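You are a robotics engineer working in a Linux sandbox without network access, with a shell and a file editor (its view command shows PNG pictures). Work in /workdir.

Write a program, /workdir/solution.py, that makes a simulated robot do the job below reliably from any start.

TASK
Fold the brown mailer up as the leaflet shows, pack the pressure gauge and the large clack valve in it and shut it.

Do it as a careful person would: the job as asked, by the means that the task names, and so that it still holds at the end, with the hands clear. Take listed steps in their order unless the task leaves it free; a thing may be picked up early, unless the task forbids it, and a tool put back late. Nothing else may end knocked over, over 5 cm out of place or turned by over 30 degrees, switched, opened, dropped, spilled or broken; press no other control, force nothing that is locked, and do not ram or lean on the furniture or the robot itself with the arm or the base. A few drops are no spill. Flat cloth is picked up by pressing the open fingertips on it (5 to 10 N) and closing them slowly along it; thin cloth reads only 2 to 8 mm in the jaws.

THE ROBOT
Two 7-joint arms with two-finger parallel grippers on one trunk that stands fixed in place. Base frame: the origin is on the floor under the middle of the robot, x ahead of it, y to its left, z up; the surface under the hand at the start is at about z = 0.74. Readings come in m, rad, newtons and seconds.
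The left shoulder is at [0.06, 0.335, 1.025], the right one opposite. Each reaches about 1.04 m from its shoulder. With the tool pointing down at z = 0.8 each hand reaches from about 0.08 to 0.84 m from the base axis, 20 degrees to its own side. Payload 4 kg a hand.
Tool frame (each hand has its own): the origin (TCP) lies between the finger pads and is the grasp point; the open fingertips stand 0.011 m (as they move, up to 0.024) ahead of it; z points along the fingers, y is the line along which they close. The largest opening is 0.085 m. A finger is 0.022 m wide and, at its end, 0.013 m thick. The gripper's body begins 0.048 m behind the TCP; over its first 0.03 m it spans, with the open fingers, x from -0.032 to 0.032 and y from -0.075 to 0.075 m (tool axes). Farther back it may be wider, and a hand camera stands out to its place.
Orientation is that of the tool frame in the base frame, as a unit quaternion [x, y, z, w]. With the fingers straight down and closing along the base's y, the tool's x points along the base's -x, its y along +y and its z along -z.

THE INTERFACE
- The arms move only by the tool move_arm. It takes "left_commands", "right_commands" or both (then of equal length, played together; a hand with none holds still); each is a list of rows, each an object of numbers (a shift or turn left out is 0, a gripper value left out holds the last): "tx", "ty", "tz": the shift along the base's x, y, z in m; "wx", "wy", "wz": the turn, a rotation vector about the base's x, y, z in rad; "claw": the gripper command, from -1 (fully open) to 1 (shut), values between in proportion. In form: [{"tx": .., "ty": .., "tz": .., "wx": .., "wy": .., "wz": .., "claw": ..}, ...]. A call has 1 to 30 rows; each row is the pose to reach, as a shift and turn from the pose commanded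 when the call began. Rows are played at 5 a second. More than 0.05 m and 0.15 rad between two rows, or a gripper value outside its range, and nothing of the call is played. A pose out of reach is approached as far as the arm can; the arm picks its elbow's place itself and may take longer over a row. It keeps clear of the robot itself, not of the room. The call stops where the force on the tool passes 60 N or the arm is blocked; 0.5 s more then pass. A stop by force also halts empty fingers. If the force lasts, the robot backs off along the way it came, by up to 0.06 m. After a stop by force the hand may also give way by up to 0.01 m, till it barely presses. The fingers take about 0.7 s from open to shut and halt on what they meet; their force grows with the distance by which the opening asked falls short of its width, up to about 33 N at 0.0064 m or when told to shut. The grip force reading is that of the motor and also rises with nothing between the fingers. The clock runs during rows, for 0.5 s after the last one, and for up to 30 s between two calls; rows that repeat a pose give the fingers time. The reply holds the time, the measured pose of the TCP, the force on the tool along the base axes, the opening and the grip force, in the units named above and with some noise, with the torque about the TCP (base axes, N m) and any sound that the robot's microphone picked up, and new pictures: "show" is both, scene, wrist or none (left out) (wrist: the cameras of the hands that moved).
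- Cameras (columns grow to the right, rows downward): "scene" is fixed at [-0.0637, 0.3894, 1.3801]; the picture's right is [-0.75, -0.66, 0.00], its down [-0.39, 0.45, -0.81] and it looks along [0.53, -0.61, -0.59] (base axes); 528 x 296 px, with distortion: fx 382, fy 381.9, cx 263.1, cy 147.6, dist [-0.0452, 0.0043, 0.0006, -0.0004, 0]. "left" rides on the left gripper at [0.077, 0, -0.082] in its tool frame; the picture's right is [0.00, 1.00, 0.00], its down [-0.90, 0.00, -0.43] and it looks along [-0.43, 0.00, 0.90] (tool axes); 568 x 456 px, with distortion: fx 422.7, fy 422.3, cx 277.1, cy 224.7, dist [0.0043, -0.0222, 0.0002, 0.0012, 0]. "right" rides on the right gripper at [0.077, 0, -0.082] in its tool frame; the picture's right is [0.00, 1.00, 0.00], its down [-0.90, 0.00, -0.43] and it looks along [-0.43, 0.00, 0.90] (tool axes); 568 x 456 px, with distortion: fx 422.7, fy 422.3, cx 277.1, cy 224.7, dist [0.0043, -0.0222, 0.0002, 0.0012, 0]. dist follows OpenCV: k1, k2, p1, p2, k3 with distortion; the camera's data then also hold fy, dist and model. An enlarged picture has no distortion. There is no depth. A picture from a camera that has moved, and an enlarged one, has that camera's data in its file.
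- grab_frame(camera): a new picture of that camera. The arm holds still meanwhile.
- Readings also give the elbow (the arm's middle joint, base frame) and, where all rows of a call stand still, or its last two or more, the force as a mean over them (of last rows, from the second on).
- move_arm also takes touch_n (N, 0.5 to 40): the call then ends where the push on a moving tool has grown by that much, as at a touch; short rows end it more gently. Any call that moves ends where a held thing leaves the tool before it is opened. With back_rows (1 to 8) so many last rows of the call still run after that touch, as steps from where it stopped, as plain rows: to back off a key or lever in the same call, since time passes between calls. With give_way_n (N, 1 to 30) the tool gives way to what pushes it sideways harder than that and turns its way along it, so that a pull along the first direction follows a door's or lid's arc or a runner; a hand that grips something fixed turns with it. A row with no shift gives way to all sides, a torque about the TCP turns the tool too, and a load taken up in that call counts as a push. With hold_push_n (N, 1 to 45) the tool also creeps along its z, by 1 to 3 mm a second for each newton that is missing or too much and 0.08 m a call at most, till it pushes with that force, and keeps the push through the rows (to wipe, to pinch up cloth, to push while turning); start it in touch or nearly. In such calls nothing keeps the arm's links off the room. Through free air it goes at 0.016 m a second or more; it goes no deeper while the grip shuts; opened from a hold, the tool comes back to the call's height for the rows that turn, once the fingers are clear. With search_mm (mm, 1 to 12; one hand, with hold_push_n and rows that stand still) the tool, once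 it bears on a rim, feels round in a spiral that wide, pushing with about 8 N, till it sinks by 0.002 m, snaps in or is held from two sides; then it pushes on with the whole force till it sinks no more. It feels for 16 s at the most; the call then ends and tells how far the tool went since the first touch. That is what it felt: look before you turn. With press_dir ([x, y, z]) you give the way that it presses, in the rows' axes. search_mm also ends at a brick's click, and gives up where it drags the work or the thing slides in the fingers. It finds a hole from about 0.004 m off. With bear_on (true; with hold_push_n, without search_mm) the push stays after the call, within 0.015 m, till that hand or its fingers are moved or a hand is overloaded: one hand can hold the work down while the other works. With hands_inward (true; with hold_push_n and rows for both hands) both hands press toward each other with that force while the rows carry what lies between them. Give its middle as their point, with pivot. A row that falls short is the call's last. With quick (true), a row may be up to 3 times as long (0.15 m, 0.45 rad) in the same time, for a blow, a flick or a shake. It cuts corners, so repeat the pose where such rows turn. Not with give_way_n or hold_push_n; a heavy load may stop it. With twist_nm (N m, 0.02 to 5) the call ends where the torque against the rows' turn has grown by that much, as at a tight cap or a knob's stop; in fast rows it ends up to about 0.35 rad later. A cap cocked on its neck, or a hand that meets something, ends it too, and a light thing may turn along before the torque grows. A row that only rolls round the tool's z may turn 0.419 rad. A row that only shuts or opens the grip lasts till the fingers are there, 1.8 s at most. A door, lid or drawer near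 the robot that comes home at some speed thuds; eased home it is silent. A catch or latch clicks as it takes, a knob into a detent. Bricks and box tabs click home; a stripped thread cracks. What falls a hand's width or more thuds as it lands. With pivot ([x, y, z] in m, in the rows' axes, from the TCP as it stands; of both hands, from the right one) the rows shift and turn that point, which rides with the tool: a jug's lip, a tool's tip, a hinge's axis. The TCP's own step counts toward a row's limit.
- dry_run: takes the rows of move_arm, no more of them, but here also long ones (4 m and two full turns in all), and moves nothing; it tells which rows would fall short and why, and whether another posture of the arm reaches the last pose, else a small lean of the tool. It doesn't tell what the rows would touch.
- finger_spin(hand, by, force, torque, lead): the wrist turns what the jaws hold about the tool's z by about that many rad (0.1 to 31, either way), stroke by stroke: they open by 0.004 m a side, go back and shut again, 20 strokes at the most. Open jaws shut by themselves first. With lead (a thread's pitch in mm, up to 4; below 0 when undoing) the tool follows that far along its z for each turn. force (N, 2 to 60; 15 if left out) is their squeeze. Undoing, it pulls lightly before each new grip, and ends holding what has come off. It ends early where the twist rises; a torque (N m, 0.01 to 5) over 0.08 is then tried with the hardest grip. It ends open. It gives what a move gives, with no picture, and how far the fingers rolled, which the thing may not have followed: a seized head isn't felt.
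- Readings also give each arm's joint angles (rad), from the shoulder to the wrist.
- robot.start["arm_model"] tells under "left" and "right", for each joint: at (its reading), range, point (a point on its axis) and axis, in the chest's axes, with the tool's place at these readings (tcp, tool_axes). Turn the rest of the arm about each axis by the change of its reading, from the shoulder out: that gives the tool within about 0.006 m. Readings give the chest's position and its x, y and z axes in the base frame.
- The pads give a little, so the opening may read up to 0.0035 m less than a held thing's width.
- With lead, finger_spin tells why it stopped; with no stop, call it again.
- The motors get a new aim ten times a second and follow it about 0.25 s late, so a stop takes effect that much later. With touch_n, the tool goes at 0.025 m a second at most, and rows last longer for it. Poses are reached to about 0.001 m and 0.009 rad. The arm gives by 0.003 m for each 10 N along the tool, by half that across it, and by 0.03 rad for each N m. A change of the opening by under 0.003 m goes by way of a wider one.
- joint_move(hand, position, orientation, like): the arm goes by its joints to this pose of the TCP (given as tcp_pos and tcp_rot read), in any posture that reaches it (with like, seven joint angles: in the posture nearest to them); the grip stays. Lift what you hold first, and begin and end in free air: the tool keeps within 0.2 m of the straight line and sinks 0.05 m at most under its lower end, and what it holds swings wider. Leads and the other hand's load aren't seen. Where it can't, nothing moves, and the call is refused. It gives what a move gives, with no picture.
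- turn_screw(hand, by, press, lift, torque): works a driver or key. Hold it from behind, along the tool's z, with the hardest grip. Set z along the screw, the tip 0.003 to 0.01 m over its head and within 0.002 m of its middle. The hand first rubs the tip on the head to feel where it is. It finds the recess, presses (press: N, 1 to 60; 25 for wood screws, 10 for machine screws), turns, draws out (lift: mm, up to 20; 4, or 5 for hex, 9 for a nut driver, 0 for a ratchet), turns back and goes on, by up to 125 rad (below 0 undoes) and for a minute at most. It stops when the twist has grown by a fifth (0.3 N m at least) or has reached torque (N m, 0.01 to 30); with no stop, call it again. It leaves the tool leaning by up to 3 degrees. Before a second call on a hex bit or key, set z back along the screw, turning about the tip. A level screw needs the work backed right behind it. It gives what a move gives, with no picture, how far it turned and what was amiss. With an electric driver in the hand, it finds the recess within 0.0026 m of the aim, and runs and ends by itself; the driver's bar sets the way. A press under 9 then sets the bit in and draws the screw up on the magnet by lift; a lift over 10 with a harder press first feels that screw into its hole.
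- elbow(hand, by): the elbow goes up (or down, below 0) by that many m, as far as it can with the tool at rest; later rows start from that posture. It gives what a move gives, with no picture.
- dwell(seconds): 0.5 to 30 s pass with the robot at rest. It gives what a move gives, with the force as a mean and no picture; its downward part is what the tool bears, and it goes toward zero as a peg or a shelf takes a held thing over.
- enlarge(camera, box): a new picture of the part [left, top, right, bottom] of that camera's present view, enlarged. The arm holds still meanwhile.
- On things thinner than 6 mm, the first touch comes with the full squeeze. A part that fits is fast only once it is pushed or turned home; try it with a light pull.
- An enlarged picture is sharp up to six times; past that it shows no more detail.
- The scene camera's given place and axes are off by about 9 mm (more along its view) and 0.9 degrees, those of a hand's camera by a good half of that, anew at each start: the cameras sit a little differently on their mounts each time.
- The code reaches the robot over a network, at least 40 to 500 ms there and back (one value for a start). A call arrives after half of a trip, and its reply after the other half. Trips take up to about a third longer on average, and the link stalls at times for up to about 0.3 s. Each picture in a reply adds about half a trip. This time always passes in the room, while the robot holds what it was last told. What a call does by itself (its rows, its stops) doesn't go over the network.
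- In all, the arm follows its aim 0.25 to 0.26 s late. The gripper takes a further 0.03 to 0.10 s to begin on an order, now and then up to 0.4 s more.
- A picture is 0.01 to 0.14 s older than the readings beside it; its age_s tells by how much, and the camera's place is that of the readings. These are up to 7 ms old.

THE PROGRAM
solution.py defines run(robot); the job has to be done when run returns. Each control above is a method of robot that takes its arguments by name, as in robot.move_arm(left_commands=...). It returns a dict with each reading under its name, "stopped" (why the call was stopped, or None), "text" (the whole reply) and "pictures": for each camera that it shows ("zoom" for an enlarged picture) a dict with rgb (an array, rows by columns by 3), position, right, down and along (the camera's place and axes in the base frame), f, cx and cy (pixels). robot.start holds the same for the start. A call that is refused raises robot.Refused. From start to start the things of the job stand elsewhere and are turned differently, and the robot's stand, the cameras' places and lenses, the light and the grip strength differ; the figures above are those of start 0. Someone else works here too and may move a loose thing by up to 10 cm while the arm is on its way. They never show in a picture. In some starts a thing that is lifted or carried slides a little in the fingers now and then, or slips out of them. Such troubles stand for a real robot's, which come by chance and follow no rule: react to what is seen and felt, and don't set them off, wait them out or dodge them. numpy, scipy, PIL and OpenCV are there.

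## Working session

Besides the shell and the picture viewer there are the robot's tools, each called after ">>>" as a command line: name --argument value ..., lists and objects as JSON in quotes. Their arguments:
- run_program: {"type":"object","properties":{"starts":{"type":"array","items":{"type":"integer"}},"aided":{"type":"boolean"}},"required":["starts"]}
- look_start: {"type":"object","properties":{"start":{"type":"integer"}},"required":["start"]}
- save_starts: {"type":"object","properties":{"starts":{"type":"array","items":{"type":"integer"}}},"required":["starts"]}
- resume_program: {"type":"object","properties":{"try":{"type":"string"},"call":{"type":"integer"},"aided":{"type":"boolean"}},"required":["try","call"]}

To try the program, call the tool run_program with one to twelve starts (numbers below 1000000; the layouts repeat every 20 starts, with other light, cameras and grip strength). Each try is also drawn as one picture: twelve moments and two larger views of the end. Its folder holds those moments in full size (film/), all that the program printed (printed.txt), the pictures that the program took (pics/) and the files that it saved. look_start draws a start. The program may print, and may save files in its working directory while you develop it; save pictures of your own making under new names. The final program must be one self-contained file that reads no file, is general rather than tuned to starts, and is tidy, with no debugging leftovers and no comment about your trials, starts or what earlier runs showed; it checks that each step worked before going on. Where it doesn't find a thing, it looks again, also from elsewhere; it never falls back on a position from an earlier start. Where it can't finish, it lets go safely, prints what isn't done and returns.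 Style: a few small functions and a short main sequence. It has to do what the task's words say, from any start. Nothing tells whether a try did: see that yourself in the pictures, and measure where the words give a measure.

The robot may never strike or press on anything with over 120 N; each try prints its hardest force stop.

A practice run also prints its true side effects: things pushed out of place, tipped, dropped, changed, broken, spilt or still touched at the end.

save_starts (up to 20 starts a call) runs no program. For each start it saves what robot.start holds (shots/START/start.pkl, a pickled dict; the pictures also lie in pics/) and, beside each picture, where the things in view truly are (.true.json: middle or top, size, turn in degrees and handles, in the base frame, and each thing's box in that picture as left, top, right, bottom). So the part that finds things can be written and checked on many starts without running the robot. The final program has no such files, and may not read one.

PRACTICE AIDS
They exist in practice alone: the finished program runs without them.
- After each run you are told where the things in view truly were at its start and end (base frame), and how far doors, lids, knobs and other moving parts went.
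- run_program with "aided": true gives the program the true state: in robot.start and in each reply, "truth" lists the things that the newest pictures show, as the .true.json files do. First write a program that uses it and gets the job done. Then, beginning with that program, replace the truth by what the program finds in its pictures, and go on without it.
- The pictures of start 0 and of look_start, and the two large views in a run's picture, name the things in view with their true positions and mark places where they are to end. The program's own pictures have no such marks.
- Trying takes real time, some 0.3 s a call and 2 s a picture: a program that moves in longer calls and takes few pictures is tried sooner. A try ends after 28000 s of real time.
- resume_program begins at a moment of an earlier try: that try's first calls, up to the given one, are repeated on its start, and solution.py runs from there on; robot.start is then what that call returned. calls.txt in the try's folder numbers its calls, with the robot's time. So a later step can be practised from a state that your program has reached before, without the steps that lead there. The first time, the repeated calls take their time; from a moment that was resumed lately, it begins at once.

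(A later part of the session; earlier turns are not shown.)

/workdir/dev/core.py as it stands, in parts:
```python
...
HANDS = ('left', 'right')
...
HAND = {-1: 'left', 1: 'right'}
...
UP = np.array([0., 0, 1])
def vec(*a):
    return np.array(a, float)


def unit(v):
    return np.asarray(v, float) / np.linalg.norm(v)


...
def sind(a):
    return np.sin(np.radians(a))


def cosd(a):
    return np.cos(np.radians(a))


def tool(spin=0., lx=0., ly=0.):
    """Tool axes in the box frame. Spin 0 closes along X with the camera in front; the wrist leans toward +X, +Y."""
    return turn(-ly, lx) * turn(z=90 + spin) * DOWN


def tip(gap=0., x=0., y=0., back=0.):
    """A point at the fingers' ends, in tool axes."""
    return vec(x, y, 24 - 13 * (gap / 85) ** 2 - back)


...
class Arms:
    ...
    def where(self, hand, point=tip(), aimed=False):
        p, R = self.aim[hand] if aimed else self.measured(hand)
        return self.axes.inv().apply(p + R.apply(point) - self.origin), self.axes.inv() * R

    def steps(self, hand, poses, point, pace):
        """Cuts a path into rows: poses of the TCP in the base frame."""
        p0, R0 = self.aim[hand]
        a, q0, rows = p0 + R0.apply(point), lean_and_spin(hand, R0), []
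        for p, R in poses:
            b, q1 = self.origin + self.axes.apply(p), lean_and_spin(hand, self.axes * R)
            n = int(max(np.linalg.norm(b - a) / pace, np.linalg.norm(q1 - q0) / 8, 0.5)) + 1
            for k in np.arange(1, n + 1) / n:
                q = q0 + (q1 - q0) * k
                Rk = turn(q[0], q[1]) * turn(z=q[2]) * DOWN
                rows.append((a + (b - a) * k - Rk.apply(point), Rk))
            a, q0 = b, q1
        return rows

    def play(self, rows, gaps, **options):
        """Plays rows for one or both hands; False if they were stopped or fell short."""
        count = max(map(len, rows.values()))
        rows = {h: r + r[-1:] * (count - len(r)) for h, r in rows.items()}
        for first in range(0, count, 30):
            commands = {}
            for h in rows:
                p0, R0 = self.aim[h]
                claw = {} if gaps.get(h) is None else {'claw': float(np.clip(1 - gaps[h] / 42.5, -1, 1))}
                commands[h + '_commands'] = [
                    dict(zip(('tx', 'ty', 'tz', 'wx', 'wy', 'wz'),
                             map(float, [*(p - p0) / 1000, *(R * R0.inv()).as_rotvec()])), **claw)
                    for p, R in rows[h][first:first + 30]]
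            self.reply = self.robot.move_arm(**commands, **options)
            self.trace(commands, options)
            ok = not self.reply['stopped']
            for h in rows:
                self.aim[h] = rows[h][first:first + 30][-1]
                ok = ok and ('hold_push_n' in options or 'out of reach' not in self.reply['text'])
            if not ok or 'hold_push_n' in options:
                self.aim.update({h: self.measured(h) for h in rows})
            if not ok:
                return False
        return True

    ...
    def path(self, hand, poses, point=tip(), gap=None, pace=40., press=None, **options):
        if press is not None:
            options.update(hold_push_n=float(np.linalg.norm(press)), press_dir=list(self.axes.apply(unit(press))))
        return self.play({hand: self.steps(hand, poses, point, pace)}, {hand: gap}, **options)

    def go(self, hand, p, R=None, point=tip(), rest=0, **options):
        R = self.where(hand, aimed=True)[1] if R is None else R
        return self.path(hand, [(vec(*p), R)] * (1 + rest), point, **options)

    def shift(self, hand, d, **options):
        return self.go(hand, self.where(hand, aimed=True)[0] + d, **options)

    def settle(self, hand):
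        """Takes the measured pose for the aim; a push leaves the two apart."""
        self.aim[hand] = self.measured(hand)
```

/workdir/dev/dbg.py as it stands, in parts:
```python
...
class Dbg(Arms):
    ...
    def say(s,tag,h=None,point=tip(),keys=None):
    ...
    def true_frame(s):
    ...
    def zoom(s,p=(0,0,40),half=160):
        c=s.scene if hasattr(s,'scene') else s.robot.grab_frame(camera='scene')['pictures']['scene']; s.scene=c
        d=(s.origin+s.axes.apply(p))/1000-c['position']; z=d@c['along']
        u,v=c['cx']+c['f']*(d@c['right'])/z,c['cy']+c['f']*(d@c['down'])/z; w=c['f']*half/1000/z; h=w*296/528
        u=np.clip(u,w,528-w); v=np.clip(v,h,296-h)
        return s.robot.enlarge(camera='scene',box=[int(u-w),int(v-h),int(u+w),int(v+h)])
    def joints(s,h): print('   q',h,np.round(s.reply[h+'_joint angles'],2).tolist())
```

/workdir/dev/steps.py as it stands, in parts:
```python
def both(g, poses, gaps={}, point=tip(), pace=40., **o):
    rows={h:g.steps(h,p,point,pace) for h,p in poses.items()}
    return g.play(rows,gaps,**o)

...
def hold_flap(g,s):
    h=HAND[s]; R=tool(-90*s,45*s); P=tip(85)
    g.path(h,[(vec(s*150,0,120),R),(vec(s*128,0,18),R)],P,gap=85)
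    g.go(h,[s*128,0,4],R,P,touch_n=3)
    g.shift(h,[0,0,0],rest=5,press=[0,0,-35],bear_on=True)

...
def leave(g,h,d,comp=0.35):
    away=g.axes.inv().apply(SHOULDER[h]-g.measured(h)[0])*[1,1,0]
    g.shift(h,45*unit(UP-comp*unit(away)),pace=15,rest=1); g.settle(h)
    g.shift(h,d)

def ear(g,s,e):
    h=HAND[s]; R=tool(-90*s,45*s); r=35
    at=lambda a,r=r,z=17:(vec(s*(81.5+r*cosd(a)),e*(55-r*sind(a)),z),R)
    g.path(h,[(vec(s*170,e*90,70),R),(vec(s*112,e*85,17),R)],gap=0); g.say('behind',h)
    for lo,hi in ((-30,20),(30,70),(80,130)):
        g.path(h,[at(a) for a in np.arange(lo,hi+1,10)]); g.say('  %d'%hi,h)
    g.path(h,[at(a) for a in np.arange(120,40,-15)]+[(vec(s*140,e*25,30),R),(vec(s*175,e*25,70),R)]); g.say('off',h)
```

```bash
cd /workdir && cat dev/dbg.py dev/steps.py dev/f2.py dev/f4.py dev/mk.sh
```

```text
import pickle
np.set_printoptions(precision=1, suppress=True, linewidth=160)
SHORT={'front wall':'F','back wall':'B','lid':'L','tuck flap':'T'}
for sd in ('left','right'):
    for k,v in {'front ear':'fe','back ear':'be','outer wall':'o','wall top':'t','inner wall':'i','lid wing':'w'}.items(): SHORT[sd+' '+k]=sd[0]+v
class Dbg(Arms):
    def __init__(s,robot):
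        super().__init__(robot); s.log=[]; s.A={}; s.bp=(np.zeros(3),0,0); s.calls=0; s.things={}; s.absorb()
    def absorb(s):
        for x in s.reply.get('truth') or []:
            s.things[x['name']]=x
            if x['name'][13:] in SHORT: s.A[SHORT[x['name'][13:]]]=x['now']
    def trace(s,commands,options):
        s.calls+=1; s.absorb()
        extra=[l for l in s.reply['text'].split('\n') if l and not l.startswith(('time','left_','right_','chest','left joints','right joints','stopped in','hardest press','stops so far','pictures'))]
        if extra: print('   TEXT',' '.join(extra)[:230])
        if s.reply['stopped']: print('   stopped:',s.reply['stopped'][:75])
    def say(s,tag,h=None,point=tip(),keys=None):
        s.absorb()
        t='%s t%.0f c%d'%(tag,s.reply['time'],s.calls)
        for k in ([h] if h else HANDS):
            t+=' %s %.0f,%.0f,%.1f f %.1f,%.1f,%.1f'%(k[0],*s.where(k,point)[0],*s.force(k))
        x=s.things.get('brown mailer')
        if x: s.bp=(s.axes.inv().apply(1000*vec(*x['centre'])-s.origin)-[0,0,1.3],(x['yaw']-s.axes.as_euler('zyx',degrees=True)[0]+180)%360-180,x['tilt'])
        e=dict(n=len(s.log),tag=tag,A=dict(s.A),pos=s.bp[0],yaw=s.bp[1])
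        for k in HANDS:
            p,R=s.where(k,vec(0,0,0)); e[k]=(p/1000,R.as_quat(),s.gap(k)/1000); e[k+'_q']=s.reply[k+'_joint angles']
        s.log.append(e); pickle.dump(s.log,open('log.pkl','wb'))
        print('#%d'%e['n'],t,'|',' '.join('%s=%.0f'%(k,v) for k,v in sorted(s.A.items()) if (k in keys.split() if keys else abs(v)>1.5)),'box %.0f,%.0f,%.0f/%.0f/%d'%(*s.bp[0],s.bp[1],s.bp[2]))
    def true_frame(s):
        s.absorb()
        P={'front wall':(0,-51.5),'back wall':(0,51.5),'left outer wall':(-84,0),'right outer wall':(84,0)}
        A=[];B=[];yaw=None
        for x in s.reply['truth']:
            if x['name']=='brown mailer': A.append((0,0));B.append(x['centre'][:2]); yaw=x['yaw']
            n=x['name'][13:]
            if n in P: A+=[P[n]];B+=[x['pivot'][:2]]
            if n=='lid' and abs(s.A.get('B',0))<1: A+=[(0,112)];B+=[x['pivot'][:2]]
            for k,sg in (('left',-1),('right',1)):
                if n==k+' inner wall' and abs(s.A.get(k[0]+'o',0))<1: A+=[(sg*151,0)];B+=[x['pivot'][:2]]
        A=np.array(A)@[1,1j];B=1000*np.array(B)@[1,1j]
        r=np.sum((B-B.mean())*np.conj(A-A.mean()))+(1e4*np.exp(1j*np.radians(yaw)) if yaw is not None else 0); r/=abs(r); c=B.mean()-r*A.mean()
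        s.set_frame(c.real,c.imag,np.degrees(np.angle(r))); print('   frame %.1f %.1f %.1f n%d'%(c.real,c.imag,np.degrees(np.angle(r)),len(A)))
    def zoom(s,p=(0,0,40),half=160):
        c=s.scene if hasattr(s,'scene') else s.robot.grab_frame(camera='scene')['pictures']['scene']; s.scene=c
        d=(s.origin+s.axes.apply(p))/1000-c['position']; z=d@c['along']
        u,v=c['cx']+c['f']*(d@c['right'])/z,c['cy']+c['f']*(d@c['down'])/z; w=c['f']*half/1000/z; h=w*296/528
        u=np.clip(u,w,528-w); v=np.clip(v,h,296-h)
        return s.robot.enlarge(camera='scene',box=[int(u-w),int(v-h),int(u+w),int(v+h)])
    def joints(s,h): print('   q',h,np.round(s.reply[h+'_joint angles'],2).tolist())

def both(g, poses, gaps={}, point=tip(), pace=40., **o):
    rows={h:g.steps(h,p,point,pace) for h,p in poses.items()}
    return g.play(rows,gaps,**o)

def cage_move(g, goal):
    """goal: x,y,yaw in base frame"""
    x,y=g.origin[:2]; yaw=g.axes.as_euler('zyx',degrees=True)[0]
    pins={'right':vec(144,-70,0),'left':vec(-144,70,0)}
    R=turn(z=-90)*tool(0); spin={'right':turn(z=-30)*R,'left':turn(z=30)*R}
    def at(t,z):
        o=vec(x,y,0)+t*vec(goal[0]-x,goal[1]-y,0); a=turn(z=yaw+t*(goal[2]-yaw))
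        return {h:(o+a.apply(pins[h])+[0,0,z],spin[h]) for h in HANDS}
    g.set_frame(0,0,0)
    both(g,{h:[at(0,100)[h],at(0,15)[h]] for h in HANDS},{h:0 for h in HANDS})
    n=int(max(np.hypot(goal[0]-x,goal[1]-y)/15,abs(goal[2]-yaw)/5))+1
    both(g,{h:[at(0,0.5)[h]]*2+[at(t,0.5)[h] for t in np.arange(1,n+1)/n] for h in HANDS})
    both(g,{h:[at(1,100)[h]] for h in HANDS})

def hold_flap(g,s):
    h=HAND[s]; R=tool(-90*s,45*s); P=tip(85)
    g.path(h,[(vec(s*150,0,120),R),(vec(s*128,0,18),R)],P,gap=85)
    g.go(h,[s*128,0,4],R,P,touch_n=3)
    g.shift(h,[0,0,0],rest=5,press=[0,0,-35],bear_on=True)

def on_panel(hinge,out,r,a,under=1.5):
    """point on the outer face of a panel r from its hinge, raised by a"""
    out=vec(*out)
    return vec(*hinge)+[0,0,1.5]+r*(out*cosd(a)+UP*sind(a))+under*(out*sind(a)-UP*cosd(a))

def bear(g,h,n,comp):
    d=g.axes.inv().apply(SHOULDER[h]-g.measured(h)[0])*[1,1,0]
    d=unit(d)*comp-UP
    g.shift(h,[0,0,0],rest=5,press=n*unit(d),bear_on=True)

def hold_floor(g,x,y,ly=0,n=38):
    h='left'; R=tool(0,-32,ly); P=tip(y=7.5)
    g.path(h,[(vec(x-30,y,110),R),(vec(x,y,14),R)],P,gap=0)
    g.go(h,[x,y,0],R,P,touch_n=3)
    bear(g,h,n,0.35); g.say('hold',h,P)

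def arc(out,length,a):
    return length*(vec(*out)*cosd(a)+UP*sind(a))

def lift_edge(g,h,edge,out,length,R,P,gap,push,top):
    out=vec(*out); edge=vec(*edge); start=edge+8*out
    g.path(h,[(start+60*UP,R),(start+8*UP,R)],P,gap=gap)
    g.path(h,[(start,R)]*2+[(edge+2*out,R)],P)
    g.shift(h,[0,0,0],rest=3,press=-push*out); g.say('edge',h,P)
    for a0 in range(0,top,18):
        a1=min(top,a0+18)
        p=g.where(h,P,True)[0]
        g.path(h,[(p+arc(out,length,a)-arc(out,length,a0),R) for a in np.linspace(a0,a1,7)[1:]],P,pace=7,press=-arc(out,push,a0+4)); g.say('lifted',h,P)
    p=g.where(h,P,True)[0]
    g.path(h,[(edge+arc(out,length+10,a)-length*out,R) for a in (top-8,top*0.6,top/3,top/3)],P,pace=25); g.settle(h); g.say('released',h,P)

def push_edge(g,h,edge,out,length,R,P,rest,push=4):
    out=vec(*out); edge=vec(*edge); low=max(2,length*sind(rest)-25)*UP
    g.path(h,[(edge+8*out+low+20*UP,R),(edge+8*out+low,R),(edge+2*out+low,R)],P,pace=25)
    g.shift(h,[0,0,0],rest=5,press=-push*out); g.say('edge',h,P)
    p=g.where(h,P,True)[0]
    g.path(h,[(p+arc(out,length,a)-arc(out,length,rest),R) for a in np.linspace(rest,45,8)[1:]],P,pace=10,press=-push*out); g.say('45',h,P)

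def crease_back(g):
    lift_edge(g,'right',(-22,-112,0),(0,-1,0),163,tool(0),tip(x=-11),0,12,54)

def front_wall(g):
    h='right'; R=tool(0); P=tip(x=-11); X=-22
    lift_edge(g,h,(X,-112,0),(0,-1,0),60,R,P,0,16,36)
    push_edge(g,h,(X,-112,0),(0,-1,0),60,R,P,13)
    if g.A['F']<30: return False
    R=tool(0,15); X=20
    g.path(h,[(vec(X,-45,28),R),(on_panel((X,-51.5,0),(0,-1,0),42,122),R)],P,pace=12); g.say('122',h,P)
    g.go(h,on_panel((X,-51.5,0),(0,-1,0),42,150),R,P,touch_n=5); g.say('stop',h,P)
    g.path(h,[(on_panel((X,-51.5,0),(0,-1,0),42,110),R),(vec(X,-80,40),R),(vec(X,-85,90),R)],P,pace=15); g.say('off',h,P)
    return True

def back_wall(g):
    h='right'; R=tool(-180); P=tip(x=-11); X=-40; hinge=vec(X,51.5,1.5); out=(0,1,0)
    rest=g.A['B']
    g.path(h,[(vec(60,100,160),tool(-90)),(vec(X,272,130),R)],P)
    low=max(2,212*sind(rest)-34)
    g.path(h,[(vec(X,272,low),R),(hinge+arc(out,212,rest)*[1,1,0]+[0,3,low-1.5],R)],P); g.say('behind',h,P)
    def at(a):
        if a>90: return on_panel((X+(a-90)*0.4,51.5,0),out,np.interp(a,[90,97,105,115,122,130],[205,150,125,100,75,50]),a)
        return hinge+arc(out,211,a)-UP*np.interp(a,[rest,rest+10,88],[34,28,8])
    for lo,hi in ((rest,rest+15),(rest+17,50),(52,70),(72,90),(92,105),(107,128)):
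        g.path(h,[(at(a),R) for a in np.linspace(lo,hi,8)],P); g.say('to %d'%hi,h,P)
    g.go(h,at(148),R,P,touch_n=5); g.say('stop',h,P)
    g.path(h,[(at(a),R) for a in (128,122,115,105,97,90)]+[(vec(X,170,205),R),(vec(X,170,260),R)],P); g.say('off',h,P)
    return True

def leave(g,h,d,comp=0.35):
    away=g.axes.inv().apply(SHOULDER[h]-g.measured(h)[0])*[1,1,0]
    g.shift(h,45*unit(UP-comp*unit(away)),pace=15,rest=1); g.settle(h)
    g.shift(h,d)

def ear(g,s,e):
    h=HAND[s]; R=tool(-90*s,45*s); r=35
    at=lambda a,r=r,z=17:(vec(s*(81.5+r*cosd(a)),e*(55-r*sind(a)),z),R)
    g.path(h,[(vec(s*170,e*90,70),R),(vec(s*112,e*85,17),R)],gap=0); g.say('behind',h)
    for lo,hi in ((-30,20),(30,70),(80,130)):
        g.path(h,[at(a) for a in np.arange(lo,hi+1,10)]); g.say('  %d'%hi,h)
    g.path(h,[at(a) for a in np.arange(120,40,-15)]+[(vec(s*140,e*25,30),R),(vec(s*175,e*25,70),R)]); g.say('off',h)
def run(robot):
    g=Dbg(robot); g.true_frame()
    cage_move(g,(380,-110,-90)); g.true_frame()
    g.go('right',[100,-30,200],tool(0)); g.reply=robot.move_arm(right_commands=[{}],show='both'); g.true_frame()
    hold_floor(g,-22,85); g.true_frame()
    crease_back(g)
    leave(g,'left',[-20,0,60]); g.say('free'); g.true_frame()
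    hold_floor(g,-22,25); g.true_frame()
    if not front_wall(g): return
    leave(g,'left',[-70,0,110]); g.true_frame()
    hold_flap(g,-1); g.true_frame()
    if not back_wall(g): return
def run(robot):
    g=Dbg(robot); g.true_frame()
    g.path('right',[(vec(150,170,260),tool(-120,20)),(vec(220,0,150),tool(-90,45))]); g.joints('right')
    ear(g,1,-1); ear(g,1,1); g.zoom()
#!/bin/bash
cd /workdir; cat dev/core.py dev/dbg.py "$@" > solution.py; python3 -m py_compile solution.py
```

```bash
cd /workdir && cat dev/geo.py dev/chk.py dev/t2.py dev/view.py dev/util.py dev/sheet.py
```

```text
import numpy as np, cv2
from scipy.spatial.transform import Rotation as Rot
from scipy.spatial import ConvexHull
from PIL import Image
def mir(P,s): return [(s*x,y) for x,y in P]
def rectp(x,y0,y1): return [(-x,y0),(x,y0),(x,y1),(-x,y1)]
# name: parent, hinge point, outward dir, outline (mm, flat)
PAN={'base':(None,None,None,rectp(84,-51.5,51.5)),
 'F':('base',(0,-51.5),(0,-1),rectp(82,-110.5,-51.5)),
 'B':('base',(0,51.5),(0,1),rectp(82,51.5,112)),
 'L':('B',(0,112),(0,1),rectp(73,112,211)),
 'T':('L',(0,211),(0,1),[(-68,211),(68,211),(68,245),(63,258),(50,264),(-50,264),(-63,258),(-68,245)])}
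for k,s in (('l',-1),('r',1)):
    PAN[k+'fe']=('F',(s*81.5,0),(s,0),mir([(81.5,-55),(123,-55),(127,-59),(127,-93),(104,-107),(81.5,-108.5)],s))
    PAN[k+'be']=('B',(s*81.5,0),(s,0),mir([(81.5,55),(123,55),(127,59),(127,93),(104,107),(81.5,108.5)],s))
    PAN[k+'o']=('base',(s*84,0),(s,0),mir([(84,-52),(90,-53),(144.5,-53),(144.5,53),(90,53),(84,52)],s))
    PAN[k+'t']=(k+'o',(s*144.5,0),(s,0),mir([(144.5,-49),(151,-49),(151,49),(144.5,49)],s))
    PAN[k+'i']=(k+'t',(s*151,0),(s,0),mir([(151,-49),(207,-46.5),(207,46.5),(151,49)],s))
    PAN[k+'w']=('L',(s*73,0),(s,0),mir([(73,113.5),(85,117),(100,128),(112,142),(121,157),(121,186),(73,204)],s))
def transforms(A):
    T={'base':(Rot.identity(),np.zeros(3))}
    for k,(par,h,d,_) in PAN.items():
        if par is None: continue
        R=Rot.from_rotvec(np.cross([*d,0],[0,0,1])*np.radians(A.get(k,0))); h=np.array([*h,1.5])
        Rp,tp=T[par]; T[k]=(Rp*R,Rp.apply(h-R.apply(h))+tp)
    return T
def panels(A,R0=Rot.identity(),t0=np.zeros(3)):
    T=transforms(A); out={}
    for k,(R,t) in T.items():
        V=np.array([(x,y,z) for x,y in PAN[k][3] for z in (0,3)],float)
        out[k]=R0.apply(R.apply(V)+t)+t0
    return out
def bx(x0,x1,y0,y1,z0,z1): return np.array([(x,y,z) for x in (x0,x1) for y in (y0,y1) for z in (z0,z1)],float)
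def cyl(r,z0,z1): return np.array([(r*np.cos(a),r*np.sin(a),z) for a in np.arange(12)*np.pi/6 for z in (z0,z1)])
def tipz(gap):
    y=gap/2+ (55.4-42.5)-13.2; return 24-57.2+np.sqrt(57.2**2-y*y)*1.0 if False else 24-13*(57.2-np.sqrt(57.2**2-(gap/2*0.87)**2))/13.55
def hand(p,R,gap=0):
    """p: TCP in mm"""
    z=tipz(gap); g=gap/2; P={}
    for s in (-1,1):
        m=np.array([1,s,1]); k='+' if s>0 else '-'
        P['pad'+k]=bx(-11,11,g,g+7.5,z-37.5,z)*m
        P['back'+k]=bx(-7.5,7.5,g+7,g+13,z-45,z-6)*m
        P['knob'+k]=bx(-7.5,7.5,g+7,g+30,z-57,z-44)*m
        P['knuckle'+k]=np.vstack([bx(-14,14,g+1,g+13,z-48,z-39),bx(-19.5,19.5,7,19,-83,-71)])*m
        P['link'+k]=np.vstack([bx(-13,13,62,75,-44,-34),bx(-13,13,56,68,-93,-83)])*m
    P['palm']=np.vstack([bx(-14,14,-15,15,-49,-48),bx(-14,14,-42,42,-100,-78)])
    P['body']=cyl(38,-330,-100); P['cam']=bx(35,96,-13,13,-118,-83); P['block']=bx(-54,-33,-15,15,-119,-83); P['vis']=bx(30,78,-47,47,-165,-135)
    return {k:R.apply(v)+p for k,v in P.items()}
def samples(V):
    H=ConvexHull(V); pts=[V]
    for s in H.simplices:
        for a,b in ((0,1),(1,2),(0,2)):
            n=max(2,int(np.linalg.norm(V[s[a]]-V[s[b]])/3)); pts.append(np.linspace(V[s[a]],V[s[b]],n))
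    return np.vstack(pts),H.equations
def clearance(A,B,n=3):
    SA={k:samples(v) for k,v in A.items()}; SB={k:samples(v) for k,v in B.items()}; out=[]
    for a,(pa,ea) in SA.items():
        for b,(pb,eb) in SB.items():
            if np.max(np.maximum(A[a].min(0)-B[b].max(0),B[b].min(0)-A[a].max(0)))>40: continue
            d=min((pa@eb[:,:3].T+eb[:,3]).max(1).min(),(pb@ea[:,:3].T+ea[:,3]).max(1).min())
            out.append((round(float(d),1),a,b))
    return sorted(out)[:n]
def render(groups,az=-60,el=25,centre=(0,0,60),scale=1.1,size=(520,400),text=''):
    a,e=np.radians([az,el]); fw=-np.array([np.cos(e)*np.cos(a),np.cos(e)*np.sin(a),np.sin(e)]); rt=np.array([-np.sin(a),np.cos(a),0]); dn=np.cross(fw,rt)
    W,H=size; img=np.full((H,W,3),235,np.uint8); zb=np.full((H,W),1e9); ids=np.zeros((H,W),int); n=0
    for items,col in groups:
        for k,V in items.items():
            Hh=ConvexHull(V); Q=(V-centre)@np.array([rt,dn,fw]).T; uv=Q[:,:2]*scale+[W/2,H/2]; n+=1
            for s,eq in zip(Hh.simplices,Hh.equations):
                nz=eq[:3]@fw
                if nz>-1e-3: continue
                x0,y0=np.maximum(np.floor(uv[s].min(0)),0).astype(int); x1,y1=np.minimum(np.ceil(uv[s].max(0))+1,[W,H]).astype(int)
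                if x1<=x0 or y1<=y0: continue
                m=np.zeros((y1-y0,x1-x0),np.uint8); cv2.fillConvexPoly(m,np.round((uv[s]-[x0,y0])*16).astype(np.int32),1,shift=4)
                xx,yy=np.meshgrid(np.arange(x0,x1),np.arange(y0,y1))
                z=Q[s[0],2]-((xx-uv[s[0],0])*(eq[:3]@rt)+(yy-uv[s[0],1])*(eq[:3]@dn))/scale/nz
                z=np.clip(z,Q[s,2].min(),Q[s,2].max())
                ok=(m>0)&(z<zb[y0:y1,x0:x1]); zb[y0:y1,x0:x1][ok]=z[ok]; ids[y0:y1,x0:x1][ok]=n
                img[y0:y1,x0:x1][ok]=np.array(col)*(0.62+0.38*(eq[:3]@[0.35,-0.5,0.79]))
    img[1:][ids[1:]!=ids[:-1]]=30; img[:,1:][ids[:,1:]!=ids[:,:-1]]=30
    cv2.putText(img,text,(4,14),0,0.42,(200,0,0)); return img
def scene(A,hands,R0=Rot.identity(),t0=np.zeros(3)):
    return [(panels(A,R0,t0),(225,175,125))]+[(h,c) for h,c in zip(hands,((130,160,230),(140,220,150)))]
def grid(ims,cols=3,out='my/a.png'):
    while len(ims)%cols: ims.append(ims[0]*0)
    Image.fromarray(np.vstack([np.hstack(ims[i:i+cols]) for i in range(0,len(ims),cols)])).save(out)
import sys; sys.path.insert(0,'dev')
from geo import hand,panels,clearance,render,scene,grid
from core import *
def H(p,R,gap=0,point=None):
    point=tip(gap) if point is None else point
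    return hand(vec(*p)-R.apply(point),R,gap)
def sub(d,drop): return {k:v for k,v in d.items() if not k.startswith(drop)}
from chk import *
for sp,lx,ly in [(-90,25,0),(-90,35,0),(-90,45,0),(-270,35,0),(-270,45,0),(-90,35,-15),(0,25,0),(0,30,-20),(-60,35,-10)]:
    R=tool(sp,lx,ly); o=[]
    for B in (77,92):
        worst=(99,)
        for ph in (-35,-15,0,20,45,70,100,130):
            r=36
            p=[81.5+r*cosd(ph),55-r*sind(ph),17]
            A=dict(F=77,B=B,rfe=85,rbe=max(0,ph+20))
            h=H(p,R); P=panels(A)
            c=clearance(sub(h,('pad','back')),P,1)+clearance({k:v for k,v in h.items() if k[:3] in('pad','bac')},sub(P,('rbe','ro','base')),1)
            worst=min(worst,(*min(c),ph))
        o.append(worst)
    print(sp,lx,ly,o)
"""view.py RUN 'tags or indices' az el [scale] : draw logged states"""
import sys,glob,pickle; sys.path.insert(0,'dev')
from geo import *
run=sorted(glob.glob('runs/*'))[-1] if sys.argv[1]=='-' else glob.glob('runs/'+sys.argv[1]+'*')[0]
L=pickle.load(open(run+'/log.pkl','rb'))
sel=eval('L['+sys.argv[2]+']') if ':' in sys.argv[2] else [L[int(i)] for i in sys.argv[2].split(',')]
views=eval(sys.argv[3]) if len(sys.argv)>3 else [(-70,25)]
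sc=float(sys.argv[4]) if len(sys.argv)>4 else 1.2
cen=eval(sys.argv[5]) if len(sys.argv)>5 else (0,0,70)
ims=[]
for e in sel:
    hs=[hand(np.array(e[h][0])*1000,Rot.from_quat(e[h][1]),e[h][2]*1000) for h in ('left','right')]
    R0=Rot.from_euler('z',e['yaw'],degrees=True); t0=np.array(e['pos'])
    P=panels(e['A'],R0,t0)
    print(e['n'],e['tag'],'L',clearance(hs[0],P,2),'R',clearance(hs[1],P,2),'LR',clearance(hs[0],hs[1],1))
    for az,el in views: ims.append(render(scene(e['A'],hs,R0,t0),az,el,centre=cen,scale=sc,text='%d %s'%(e['n'],e['tag'])))
grid(ims)
import numpy as np, json, glob, cv2
from PIL import Image
def load(path):
    p=json.load(open(path[:-4]+'.json'))
    for k in ('position','right','down','along'): p[k]=np.array(p[k],float)
    p['rgb']=np.array(Image.open(path).convert('RGB'))
    return p
def project(p,P):
    d=np.asarray(P)-p['position']
    z=d@p['along']; x=d@p['right']/z; y=d@p['down']/z
    if p.get('dist') is not None:
        k1,k2,p1,p2,k3=p['dist']; r2=x*x+y*y; k=1+k1*r2+k2*r2*r2+k3*r2**3
        x,y=x*k+2*p1*x*y+p2*(r2+2*x*x), y*k+p1*(r2+2*y*y)+2*p2*x*y
    return np.stack([p['cx']+p['f']*x,p['cy']+p.get('fy',p['f'])*y],-1)
def rect(p,c,yaw,x0,x1,y0,y1,res,z=0.743):
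    X,Y=np.meshgrid(np.arange(x0,x1,res),np.arange(y1,y0,-res))
    a=np.radians(yaw)
    P=np.stack([c[0]+X*np.cos(a)-Y*np.sin(a),c[1]+X*np.sin(a)+Y*np.cos(a),X*0+z],-1)
    uv=project(p,P).astype(np.float32)
    return cv2.remap(p['rgb'],uv[...,0],uv[...,1],cv2.INTER_CUBIC)
import sys,glob,os
from PIL import Image,ImageDraw
def sheet(fs,out='my/a.png',cols=3,w=528):
    ims=[Image.open(f).convert('RGB') for f in fs]
    ims=[i.resize((w,int(i.height*w/i.width))) for i in ims]
    h=max(i.height for i in ims)
    S=Image.new('RGB',(w*cols,h*((len(ims)+cols-1)//cols)))
    for k,(i,f) in enumerate(zip(ims,fs)):
        ImageDraw.Draw(i).text((3,3),os.path.basename(f),fill=(255,255,0)); S.paste(i,(w*(k%cols),h*(k//cols)))
    S.save(out)
if __name__=='__main__':
    run=sorted(glob.glob('runs/*'))[-1] if sys.argv[1]=='-' else glob.glob('runs/'+sys.argv[1]+'*')[0]
    fs=[f for f in sorted(glob.glob(run+'/pics/*'+(sys.argv[2] if len(sys.argv)>2 else 'zoom')+'*.png')) if '/000_' not in f]
    if len(sys.argv)>3: fs=eval('fs['+sys.argv[3]+']')
    print(run,len(fs)); sheet(fs,cols=int(sys.argv[4]) if len(sys.argv)>4 else 3)
```

```bash
cd /workdir && cat runs/028_start10/calls.txt | tail -20; cat runs/028_start10/printed.txt | tail -20; ls runs/028_start10 runs/028_start10/* | head -60; ls start0/pics; cat runs/027_start10/printed.txt
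```

```text
39 79.5 s move_arm
40 81.7 s move_arm
41 84.0 s move_arm
42 86.2 s move_arm
43 88.5 s move_arm
44 90.0 s move_arm
45 93.0 s move_arm
46 96.5 s move_arm
47 98.5 s move_arm
48 100.3 s move_arm
49 102.0 s move_arm
50 103.9 s move_arm
51 106.5 s move_arm
52 108.2 s move_arm
53 110.0 s move_arm
54 111.7 s move_arm
55 113.6 s move_arm
56 116.2 s move_arm
57 116.5 s grab_frame
58 116.8 s enlarge
   frame 393.7 -110.2 -87.9 n5
   q right [-1.11, 0.74, -0.78, 1.89, -0.25, 1.05, 2.16]
#0 behind t98 c2 r 112,-85,17.5 f 0.1,0.7,0.5 | B=66 F=68 box -0,0,1/-0/0
#1   20 t100 c3 r 114,-42,17.4 f 0.5,-1.5,1.4 | B=66 F=84 rfe=38 box -0,1,1/1/0
#2   70 t102 c4 r 94,-21,17.2 f 1.6,-0.6,0.6 | B=66 F=82 rfe=84 box -0,1,1/1/0
#3   130 t104 c5 r 59,-28,17.3 f 1.1,0.9,-0.2 | B=66 F=65 rfe=145 box -0,1,1/1/0
#4 off t106 c6 r 177,-24,69.9 f 0.1,0.7,0.5 | B=66 F=64 rfe=74 box -0,1,1/1/0
#5 behind t108 c7 r 111,87,16.7 f 0.2,-0.7,-0.4 | B=66 F=64 rfe=74 box -0,1,1/1/0
#6   20 t110 c8 r 115,44,16.5 f 1.2,1.5,-0.6 | B=66 F=64 rbe=40 rfe=74 box -0,1,1/1/0
#7   70 t112 c9 r 93,23,16.7 f 0.7,1.2,-0.6 | B=83 F=64 rbe=84 rfe=74 box -0,1,1/-0/0
#8   130 t114 c10 r 59,29,17.4 f 0.0,0.0,0.2 | B=65 F=64 rbe=142 rfe=74 box -0,1,1/-0/0
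#9 off t116 c11 r 176,26,69.8 f 0.2,-0.2,-0.3 | B=65 F=64 rbe=72 rfe=74 box -0,1,1/-0/0
runs/028_start10/calls.txt
runs/028_start10/film.png
runs/028_start10/log.pkl
runs/028_start10/printed.txt
runs/028_start10/solution.py

runs/028_start10:
calls.txt
film
film.png
log.pkl
pics
printed.txt
solution.py

runs/028_start10/film:
00_0s.png
01_12s.png
02_25s.png
03_36s.png
04_47s.png
05_60s.png
06_65s.png
07_80s.png
08_93s.png
09_104s.png
10_116s.png
11_117s.png

runs/028_start10/pics:
077_scene.json
077_scene.png
078_zoom.json
078_zoom.png
000_left.json
000_left.png
000_right.json
000_right.png
000_scene.json
000_scene.png
   frame 492.1 -150.0 -95.7 n7
   frame 400.3 -121.0 -86.4 n7
   frame 400.4 -121.0 -86.4 n7
   stopped: stopped in row 1 (left hand): the force on the tool changed by as much as w
#0 hold t15 c7 l -21,85,0.4 f -0.4,0.8,38.2 |  box 1,1,1/-1/0
   frame 400.7 -121.7 -86.4 n7
#1 edge t21 c10 r -21,-112,-0.0 f 0.5,-11.3,2.6 |  box 0,0,1/-1/0
#2 lifted t24 c11 r -21,-104,49.5 f -0.2,-11.2,2.0 | B=14 F=9 lo=2 box -1,1,13/0/14
#3 lifted t27 c12 r -21,-80,96.6 f 0.6,-8.9,5.1 | B=32 F=12 lo=4 box -0,8,28/0/32
#4 lifted t30 c13 r -21,-43,133.6 f 2.6,-7.6,6.5 | B=50 F=12 lo=5 ro=3 box -1,18,40/0/50
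#5 released t33 c14 r -23,-110,51.3 f 0.3,-0.0,0.1 | B=14 lo=3 ro=3 box -1,1,13/-1/14
#6 free t34 c15 l -44,78,45.5 f 0.3,0.2,0.5 r -23,-121,51.2 f -0.5,0.1,0.4 | B=14 ro=3 box -17,-6,14/-2/15
   frame 394.0 -105.2 -87.9 n4
   stopped: stopped in row 1 (left hand): the force on the tool changed by as much as w
#7 hold t39 c18 l -29,19,0.2 f -2.5,1.2,40.7 | B=16 box 6,1,-0/1/0
   frame 394.6 -111.1 -87.0 n6
#8 edge t43 c21 r -23,-112,-2.4 f -0.4,-16.0,3.9 | B=16 box -0,0,-0/0/0
#9 lifted t45 c22 r -23,-110,14.6 f -1.6,-15.4,0.1 | B=16 F=16 box -0,0,-0/0/0
#10 lifted t47 c23 r -23,-101,33.7 f 0.4,-13.0,5.0 | B=16 F=36 box -0,0,-0/0/0
#11 released t48 c24 r -23,-113,14.3 f 0.1,0.5,0.5 | B=16 F=13 box -0,0,-0/0/0
#12 edge t51 c26 r -22,-110,1.6 f 0.3,-3.8,0.7 | B=16 F=13 box -0,0,-0/0/0
#13 45 t53 c27 r -22,-100,29.9 f 1.4,-4.3,-1.0 | B=16 F=38 box -0,0,-0/0/0
#14 122 t56 c28 r 20,-31,38.5 f 1.3,-3.6,0.2 | B=16 F=120 box 1,0,-0/0/0
   stopped: stopped in row 1 (right hand): the force on the tool changed by as much as 
#15 stop t57 c29 r 20,-23,32.9 f -0.0,-2.1,2.3 | B=16 F=134 box 1,0,-0/0/0
#16 off t60 c30 r 20,-83,89.5 f -0.4,-0.6,0.4 | B=16 F=69 box 1,0,-0/0/0
   frame 393.9 -105.0 -86.7 n7
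   stopped: stopped in row 1 (left hand): the force on the tool changed by as much as w
   frame 395.4 -108.9 -86.3 n7
#17 behind t75 c36 r -38,263,29.4 f 1.9,7.5,2.5 | B=19 F=68 box 0,-0,1/0/0
#18 to 31 t78 c37 r -40,233,86.0 f 1.2,2.1,2.4 | B=31 F=68 L=5 box 0,-1,1/-1/1
#19 to 50 t80 c38 r -40,187,141.2 f -0.0,1.5,0.9 | B=44 F=68 L=9 T=3 box 0,-1,1/-1/0
#20 to 70 t84 c39 r -41,124,185.0 f 0.0,0.6,-0.2 | B=62 F=68 L=10 T=3 box 0,-1,1/-1/0
#21 to 90 t86 c40 r -39,52,203.2 f -0.4,0.5,-0.3 | B=83 F=68 L=9 T=3 box 0,-1,1/-1/0
#22 to 105 t88 c41 r -34,21,121.6 f -0.1,1.0,0.9 | B=101 F=68 L=6 box 0,-1,1/-1/0
#23 to 128 t90 c42 r -24,19,45.5 f 1.1,0.6,2.3 | B=127 F=68 box 0,-1,1/-1/0
   stopped: stopped in row 1 (right hand): the force on the tool changed by as much as 
#24 stop t92 c43 r -20,16,37.5 f 1.3,2.2,1.5 | B=135 F=68 lbe=-2 rbe=-2 box 0,-1,1/-1/0
#25 off t95 c44 r -41,169,259.2 f 0.3,0.3,0.0 | B=66 F=68 rbe=-2 box 0,-1,1/-1/0
```

View /workdir/start0/pics/000_scene.png

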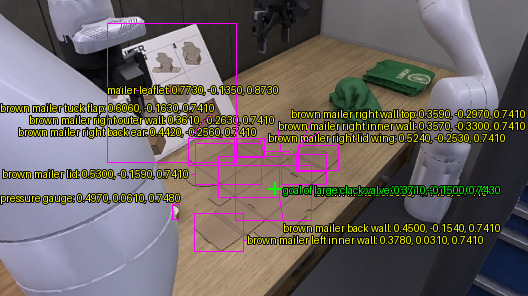

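```bash
cd /workdir && python3 -c "
from PIL import Image
a=Image.open('runs/028_start10/film/11_117s.png').convert('RGB'); print(a.size)
b=Image.open('runs/028_start10/pics/078_zoom.png').convert('RGB'); print(b.size)
S=Image.new('RGB',(a.width+b.width,max(a.height,b.height))); S.paste(a,(0,0)); S.paste(b,(a.width,0)); S.save('my/a.png')"; ls my | head -50
```

```text
(640, 400)
(528, 296)
a.png
b.png
scenes0.png
scenes1.png
```

View /workdir/my/a.png

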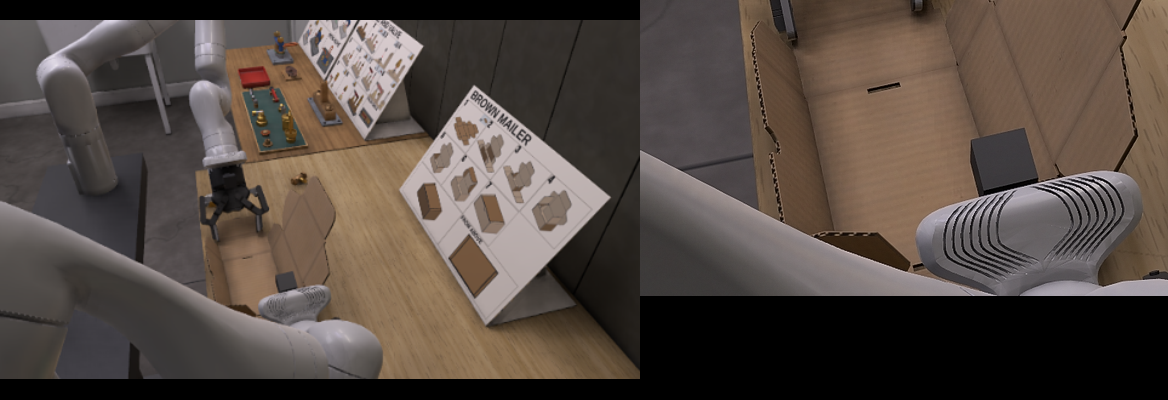

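```bash
cd /workdir && cat > dev/f5.py <<'E'
def run(robot):
    g=Dbg(robot); g.true_frame()
    hold_flap(g,1); g.say('held')
    leave(g,'left',[-30,0,40],0); g.say('left off'); g.true_frame()
    ear(g,-1,-1); ear(g,-1,1); g.joints('left'); g.joints('right'); g.zoom()
E
dev/mk.sh dev/steps.py dev/f5.py
```

```text
(no output)
```

>>> resume_program --try "028_start10" --call 56 --aided true

```text
start 10: the program ran to its end; ended at 152 s after 17 calls; force stops 0; side effects: mailer right side is still touched; picture: runs/029_start10/film.png
truly, at the start (base frame, m): brown mailer middle [0.492, -0.15, 0.741], turned -96.0 degrees; pressure gauge middle [0.338, 0.173, 0.748], turned 37.0 degrees; brown mailer inside top [0.496, -0.151, 0.743], turned -96.0 degrees; large clack valve middle [0.559, 0.204, 0.749], turned -147.0 degrees; brown mailer back wall middle [0.574, -0.158, 0.741], turned to -0.0 degrees (shut 90.0, open 0.0); whistle bowl middle [0.577, 0.395, 0.799], turned -90.0 degrees; brown mailer right outer wall middle [0.481, -0.264, 0.741], turned to -0.0 degrees (shut 90.0, open 0.0); brown mailer right back ear middle [0.562, -0.26, 0.741], turned to 0.0 degrees (shut 90.0, open 0.0); whistle disc middle [0.509, 0.393, 0.758], turned -90.0 degrees; brown mailer front wall middle [0.411, -0.142, 0.741], turned to 0.0 degrees (shut 90.0, open 0.0); brown mailer right wall top middle [0.478, -0.298, 0.741], turned to -0.0 degrees (shut 90.0, open 0.0); brown mailer right front ear middle [0.402, -0.244, 0.741], turned to -0.0 degrees (shut 90.0, open 0.0); brown mailer right inner wall middle [0.474, -0.33, 0.741], turned to -0.0 degrees (shut 90.0, open 0.0); brown mailer left inner wall middle [0.51, 0.03, 0.741],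 turned to -0.0 degrees (shut 90.0, open 0.0); brown mailer lid middle [0.654, -0.166, 0.741], turned to -0.0 degrees (shut 90.0, open 0.0); brown mailer right lid wing middle [0.645, -0.26, 0.741], turned to 0.0 degrees (shut 90.0, open 0.0)
truly, at the end (base frame, m): brown mailer middle [0.394, -0.11, 0.741], turned -87.0 degrees; pressure gauge middle [0.338, 0.173, 0.748], turned 37.0 degrees; brown mailer inside top [0.398, -0.11, 0.743], turned -87.0 degrees; large clack valve middle [0.559, 0.204, 0.749], turned -147.0 degrees; brown mailer right wall top middle [0.401, -0.258, 0.741], turned to 1.6 degrees (shut 90.0, open 0.0); brown mailer right outer wall middle [0.399, -0.224, 0.741], turned to -0.2 degrees (shut 90.0, open 0.0); brown mailer right inner wall middle [0.402, -0.291, 0.742], turned to -0.0 degrees (shut 90.0, open 0.0); brown mailer right front ear middle [0.353, -0.199, 0.777], turned to 72.9 degrees (shut 90.0, open 0.0); brown mailer right back ear middle [0.445, -0.195, 0.777], turned to 72.4 degrees (shut 90.0, open 0.0); brown mailer left inner wall middle [0.386, 0.07, 0.742], turned to 0.9 degrees (shut 90.0, open 0.0); brown mailer left wall top middle [0.388, 0.037, 0.742], turned to 0.1 degrees (shut 90.0, open 0.0); brown mailer left back ear middle [0.437, -0.022, 0.777], turned to 73.3 degrees (shut 90.0, open 0.0); brown mailer left outer wall middle [0.389, 0.004, 0.742], turned to -0.0 degrees (shut 90.0, open 0.0); brown mailer left lid wing middle [0.494, -0.012, 0.839], turned to 0.5 degrees (shut 90.0, open 0.0); brown mailer left front ear middle [0.346, -0.027, 0.777], turned to 75.4 degrees (shut 90.0, open 0.0); brown mailer right lid wing middle [0.503, -0.2, 0.839], turned to 0.1 degrees (shut 90.0, open 0.0)
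truly, parts that move: brown mailer back wall turns from 90 (shut) to 0 (open) degrees: -0 at the start, -0 to 83 on the way, 61.2 at the end; brown mailer right outer wall turns from 90 (shut) to 0 (open) degrees: -0 at the start, -0.2 to -0 on the way, -0.2 at the end; brown mailer right back ear turns from 90 (shut) to 0 (open) degrees: 0 at the start, -1.3 to 143 on the way, 72.4 at the end; brown mailer front wall turns from 90 (shut) to 0 (open) degrees: 0 at the start, 0 to 84.4 on the way, 63.2 at the end; brown mailer right wall top turns from 90 (shut) to 0 (open) degrees: -0 at the start, -0 to 1.6 on the way, 1.6 at the end; brown mailer right front ear turns from 90 (shut) to 0 (open) degrees: -0 at the start, -1.2 to 144.9 on the way, 72.9 at the end; brown mailer right inner wall turns from 90 (shut) to 0 (open) degrees: -0 at the start, -0 to -0 on the way, -0 at the end; brown mailer left inner wall turns from 90 (shut) to 0 (open) degrees: -0 at the start, -0 to 1 on the way, 0.9 at the end
   frame 394.6 -110.2 -87.6 n5
   stopped: stopped in row 1 (right hand): the force on the tool changed by as much as 
#0 held t121 c3 l -128,-6,-0.7 f -2.6,-0.5,34.9 r 117,-0,0.5 f -0.0,-0.5,33.5 | rbe=72 rfe=73 box -0,0,1/-0/0
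   stopped: stopped in row 4 (left hand): the held thing left the tool; the commanded p
#1 left off t124 c5 l -158,-9,43.8 f -0.5,-0.4,-0.4 r 117,-0,0.5 f 0.8,-0.9,34.1 | rbe=72 rfe=73 box -0,0,1/-0/0
   frame 394.6 -110.2 -87.6 n5
#2 behind t130 c6 l -111,-85,16.2 f 0.2,0.4,0.1 | B=64 F=64 rbe=72 rfe=73 rt=2 box -0,0,1/-0/0
#3   20 t131 c7 l -114,-42,17.1 f -0.9,-1.4,-0.3 | B=64 F=84 lfe=41 rbe=72 rfe=73 rt=2 box -0,0,1/-0/0
#4   70 t133 c8 l -93,-21,17.1 f -0.0,-0.4,-0.2 | B=64 F=81 lfe=84 rbe=72 rfe=73 rt=2 box -0,0,-0/-0/0
#5   130 t136 c9 l -59,-28,17.6 f -0.3,1.8,-0.5 | B=64 F=64 lfe=141 rbe=72 rfe=73 rt=2 box -0,0,-0/-0/0
#6 off t138 c10 l -175,-25,69.7 f -0.3,0.4,-0.4 | B=64 F=63 lfe=75 rbe=72 rfe=73 rt=2 box -0,0,-0/-0/0
#7 behind t142 c11 l -113,85,16.2 f -1.3,0.7,0.1 | B=64 F=63 lfe=75 rbe=72 rfe=73 rt=2 box -0,0,-0/-0/0
#8   20 t144 c12 l -114,44,17.4 f -1.4,1.9,0.2 | B=64 F=63 lbe=38 lfe=75 rbe=72 rfe=73 rt=2 box -0,-1,-0/1/0
#9   70 t146 c13 l -93,23,17.1 f -1.0,-1.5,-0.3 | B=79 F=63 lbe=83 lfe=75 rbe=72 rfe=73 rt=2 box -0,-1,-0/1/0
#10   130 t148 c14 l -59,29,17.1 f -0.5,0.0,-0.3 | B=63 F=63 lbe=144 lfe=75 rbe=72 rfe=73 rt=2 box -0,-1,-0/1/0
#11 off t151 c15 l -175,26,69.5 f 0.5,-0.3,-0.9 | B=63 F=63 lbe=73 lfe=75 rbe=72 rfe=73 rt=2 box -0,-1,-0/1/0
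   q left [-0.48, 0.9, -0.82, 2.18, -0.85, 0.22, 2.28]
   q right [-0.86, 1.08, -0.71, 2.08, -0.22, 0.48, 2.18]
```

```bash
cd /workdir
python3 - <<'E'
import re
s=open('dev/core.py').read()
s=s.replace("""                claw = {} if gaps.get(h) is None else {'claw': float(np.clip(1 - gaps[h] / 42.5, -1, 1))}
                commands[h + '_commands'] = [
                    dict(zip(('tx', 'ty', 'tz', 'wx', 'wy', 'wz'),
                             map(float, [*(p - p0) / 1000, *(R * R0.inv()).as_rotvec()])), **claw)
                    for p, R in rows[h][first:first + 30]]
""","""                commands[h + '_commands'] = [
                    dict(zip(('tx', 'ty', 'tz', 'wx', 'wy', 'wz', 'claw'),
                             map(float, [*(p - p0) / 1000, *(R * R0.inv()).as_rotvec(),
                                         *([] if gap is None else [np.clip(1 - gap / 42.5, -1, 1)])])))
                    for p, R, gap in rows[h][first:first + 30]]
""")
s=s.replace("def play(self, rows, gaps, **options):","def play(self, rows, **options):")
s=s.replace("self.aim[h] = rows[h][first:first + 30][-1]","self.aim[h] = rows[h][first:first + 30][-1][:2]")
s=s.replace("def steps(self, hand, poses, point, pace):","def steps(self, hand, poses, point, pace, gap=None):")
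s=s.replace("- Rk.apply(point), Rk))","- Rk.apply(point), Rk, gap))")
s=s.replace("self.play({hand: self.steps(hand, poses, point, pace)}, {hand: gap}, **options)","self.play({hand: self.steps(hand, poses, point, pace, gap)}, **options)")
open('dev/core.py','w').write(s)
s=open('dev/steps.py').read()
s=s.replace("""    rows={h:g.steps(h,p,point,pace) for h,p in poses.items()}
    return g.play(rows,gaps,**o)""","""    rows={h:g.steps(h,p,point,pace,gaps.get(h)) for h,p in poses.items()}
    return g.play(rows,**o)""")
s=s.replace("""    g.shift(h,45*unit(UP-comp*unit(away)),pace=15,rest=1); g.settle(h)
""","""    goal=g.where(h)[0]+45*unit(UP-comp*unit(away))
    if not g.go(h,goal,pace=15,rest=1): g.go(h,goal,pace=15,rest=1)
    g.settle(h)
""")
s+='''
def jaws(g,keys,sides=(-1,1),pace=8.,y=0.,**o):
    """keys: X,z of the outer pad's tip edge, lean, gap; first key = where we are"""
    keys=np.array(keys,float); path=[]
    for a,b in zip(keys,keys[1:]):
        n=int(max(np.hypot(*(b-a)[:2])/pace,abs(b-a)[2]/5,abs(b-a)[3]/9))+1
        path+=list(a+(b-a)*(np.arange(1,n+1)/n)[:,None])
    gap=keys[0][3]; rows={HAND[s]:[] for s in sides}
    for X,z,lean,want in path:
        if abs(want-gap)>=3.5 or want==0: gap=want
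        for s in sides:
            R=tool(0,s*lean); w=max(gap,3)
            p=vec(s*X,y,z)-R.apply(tip(w,y=-s*w/2))
            rows[HAND[s]].append((g.origin+g.axes.apply(p),g.axes*R,gap))
    return g.play(rows,**o)

def outer(g,s):
    h=HAND[s]; w=g.gap(h)
    return g.where(h,tip(w,y=-s*w/2))[0]

def tell(g,tag):
    print('   pads',*['%.1f,%.1f gap %.1f |'%(*outer(g,s)[[0,2]],g.gap(HAND[s])) for s in (-1,1)]); g.say(tag)
'''
open('dev/steps.py','w').write(s)
E
cat > dev/f6.py <<'E'
def run(robot):
    g=Dbg(robot); g.true_frame()
    leave(g,'right',[30,0,40],0); g.true_frame()
    both(g,{HAND[s]:[(vec(s*178,0,100),tool(0,s*4))] for s in (-1,1)},{h:85 for h in HANDS},tip(85))
    jaws(g,[(220,95,4,85),(219,8,4,85)],pace=30)
    jaws(g,[(219,8,4,85),(219,0,4,85),(219,0,4,85),(212,0,4,85)]); tell(g,'beside')
    IN=dict(hold_push_n=9.,hands_inward=True)
    jaws(g,[(212,0,4,85)]*6,**IN); tell(g,'edge')
    for a0,a1 in ((0,22),(22,45)):
        X=np.mean([s*outer(g,s)[0] for s in (-1,1)]); 
        jaws(g,[(X+62*(cosd(a)-cosd(a0)),62*sind(a),4,85) for a in np.linspace(a0,a1,8)],**IN); tell(g,'lift %d'%a1)
    g.zoom()
    jaws(g,[(X-14,44,4,85),(208,38,4,85),(218,22,4,85),(219,5,4,85),(219,5,4,85)]); tell(g,'released')
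E
dev/mk.sh dev/steps.py dev/f6.py; tail -3 runs/029_start10/calls.txt
```

```text
71 151.0 s move_arm
72 151.2 s grab_frame
73 151.4 s enlarge
```

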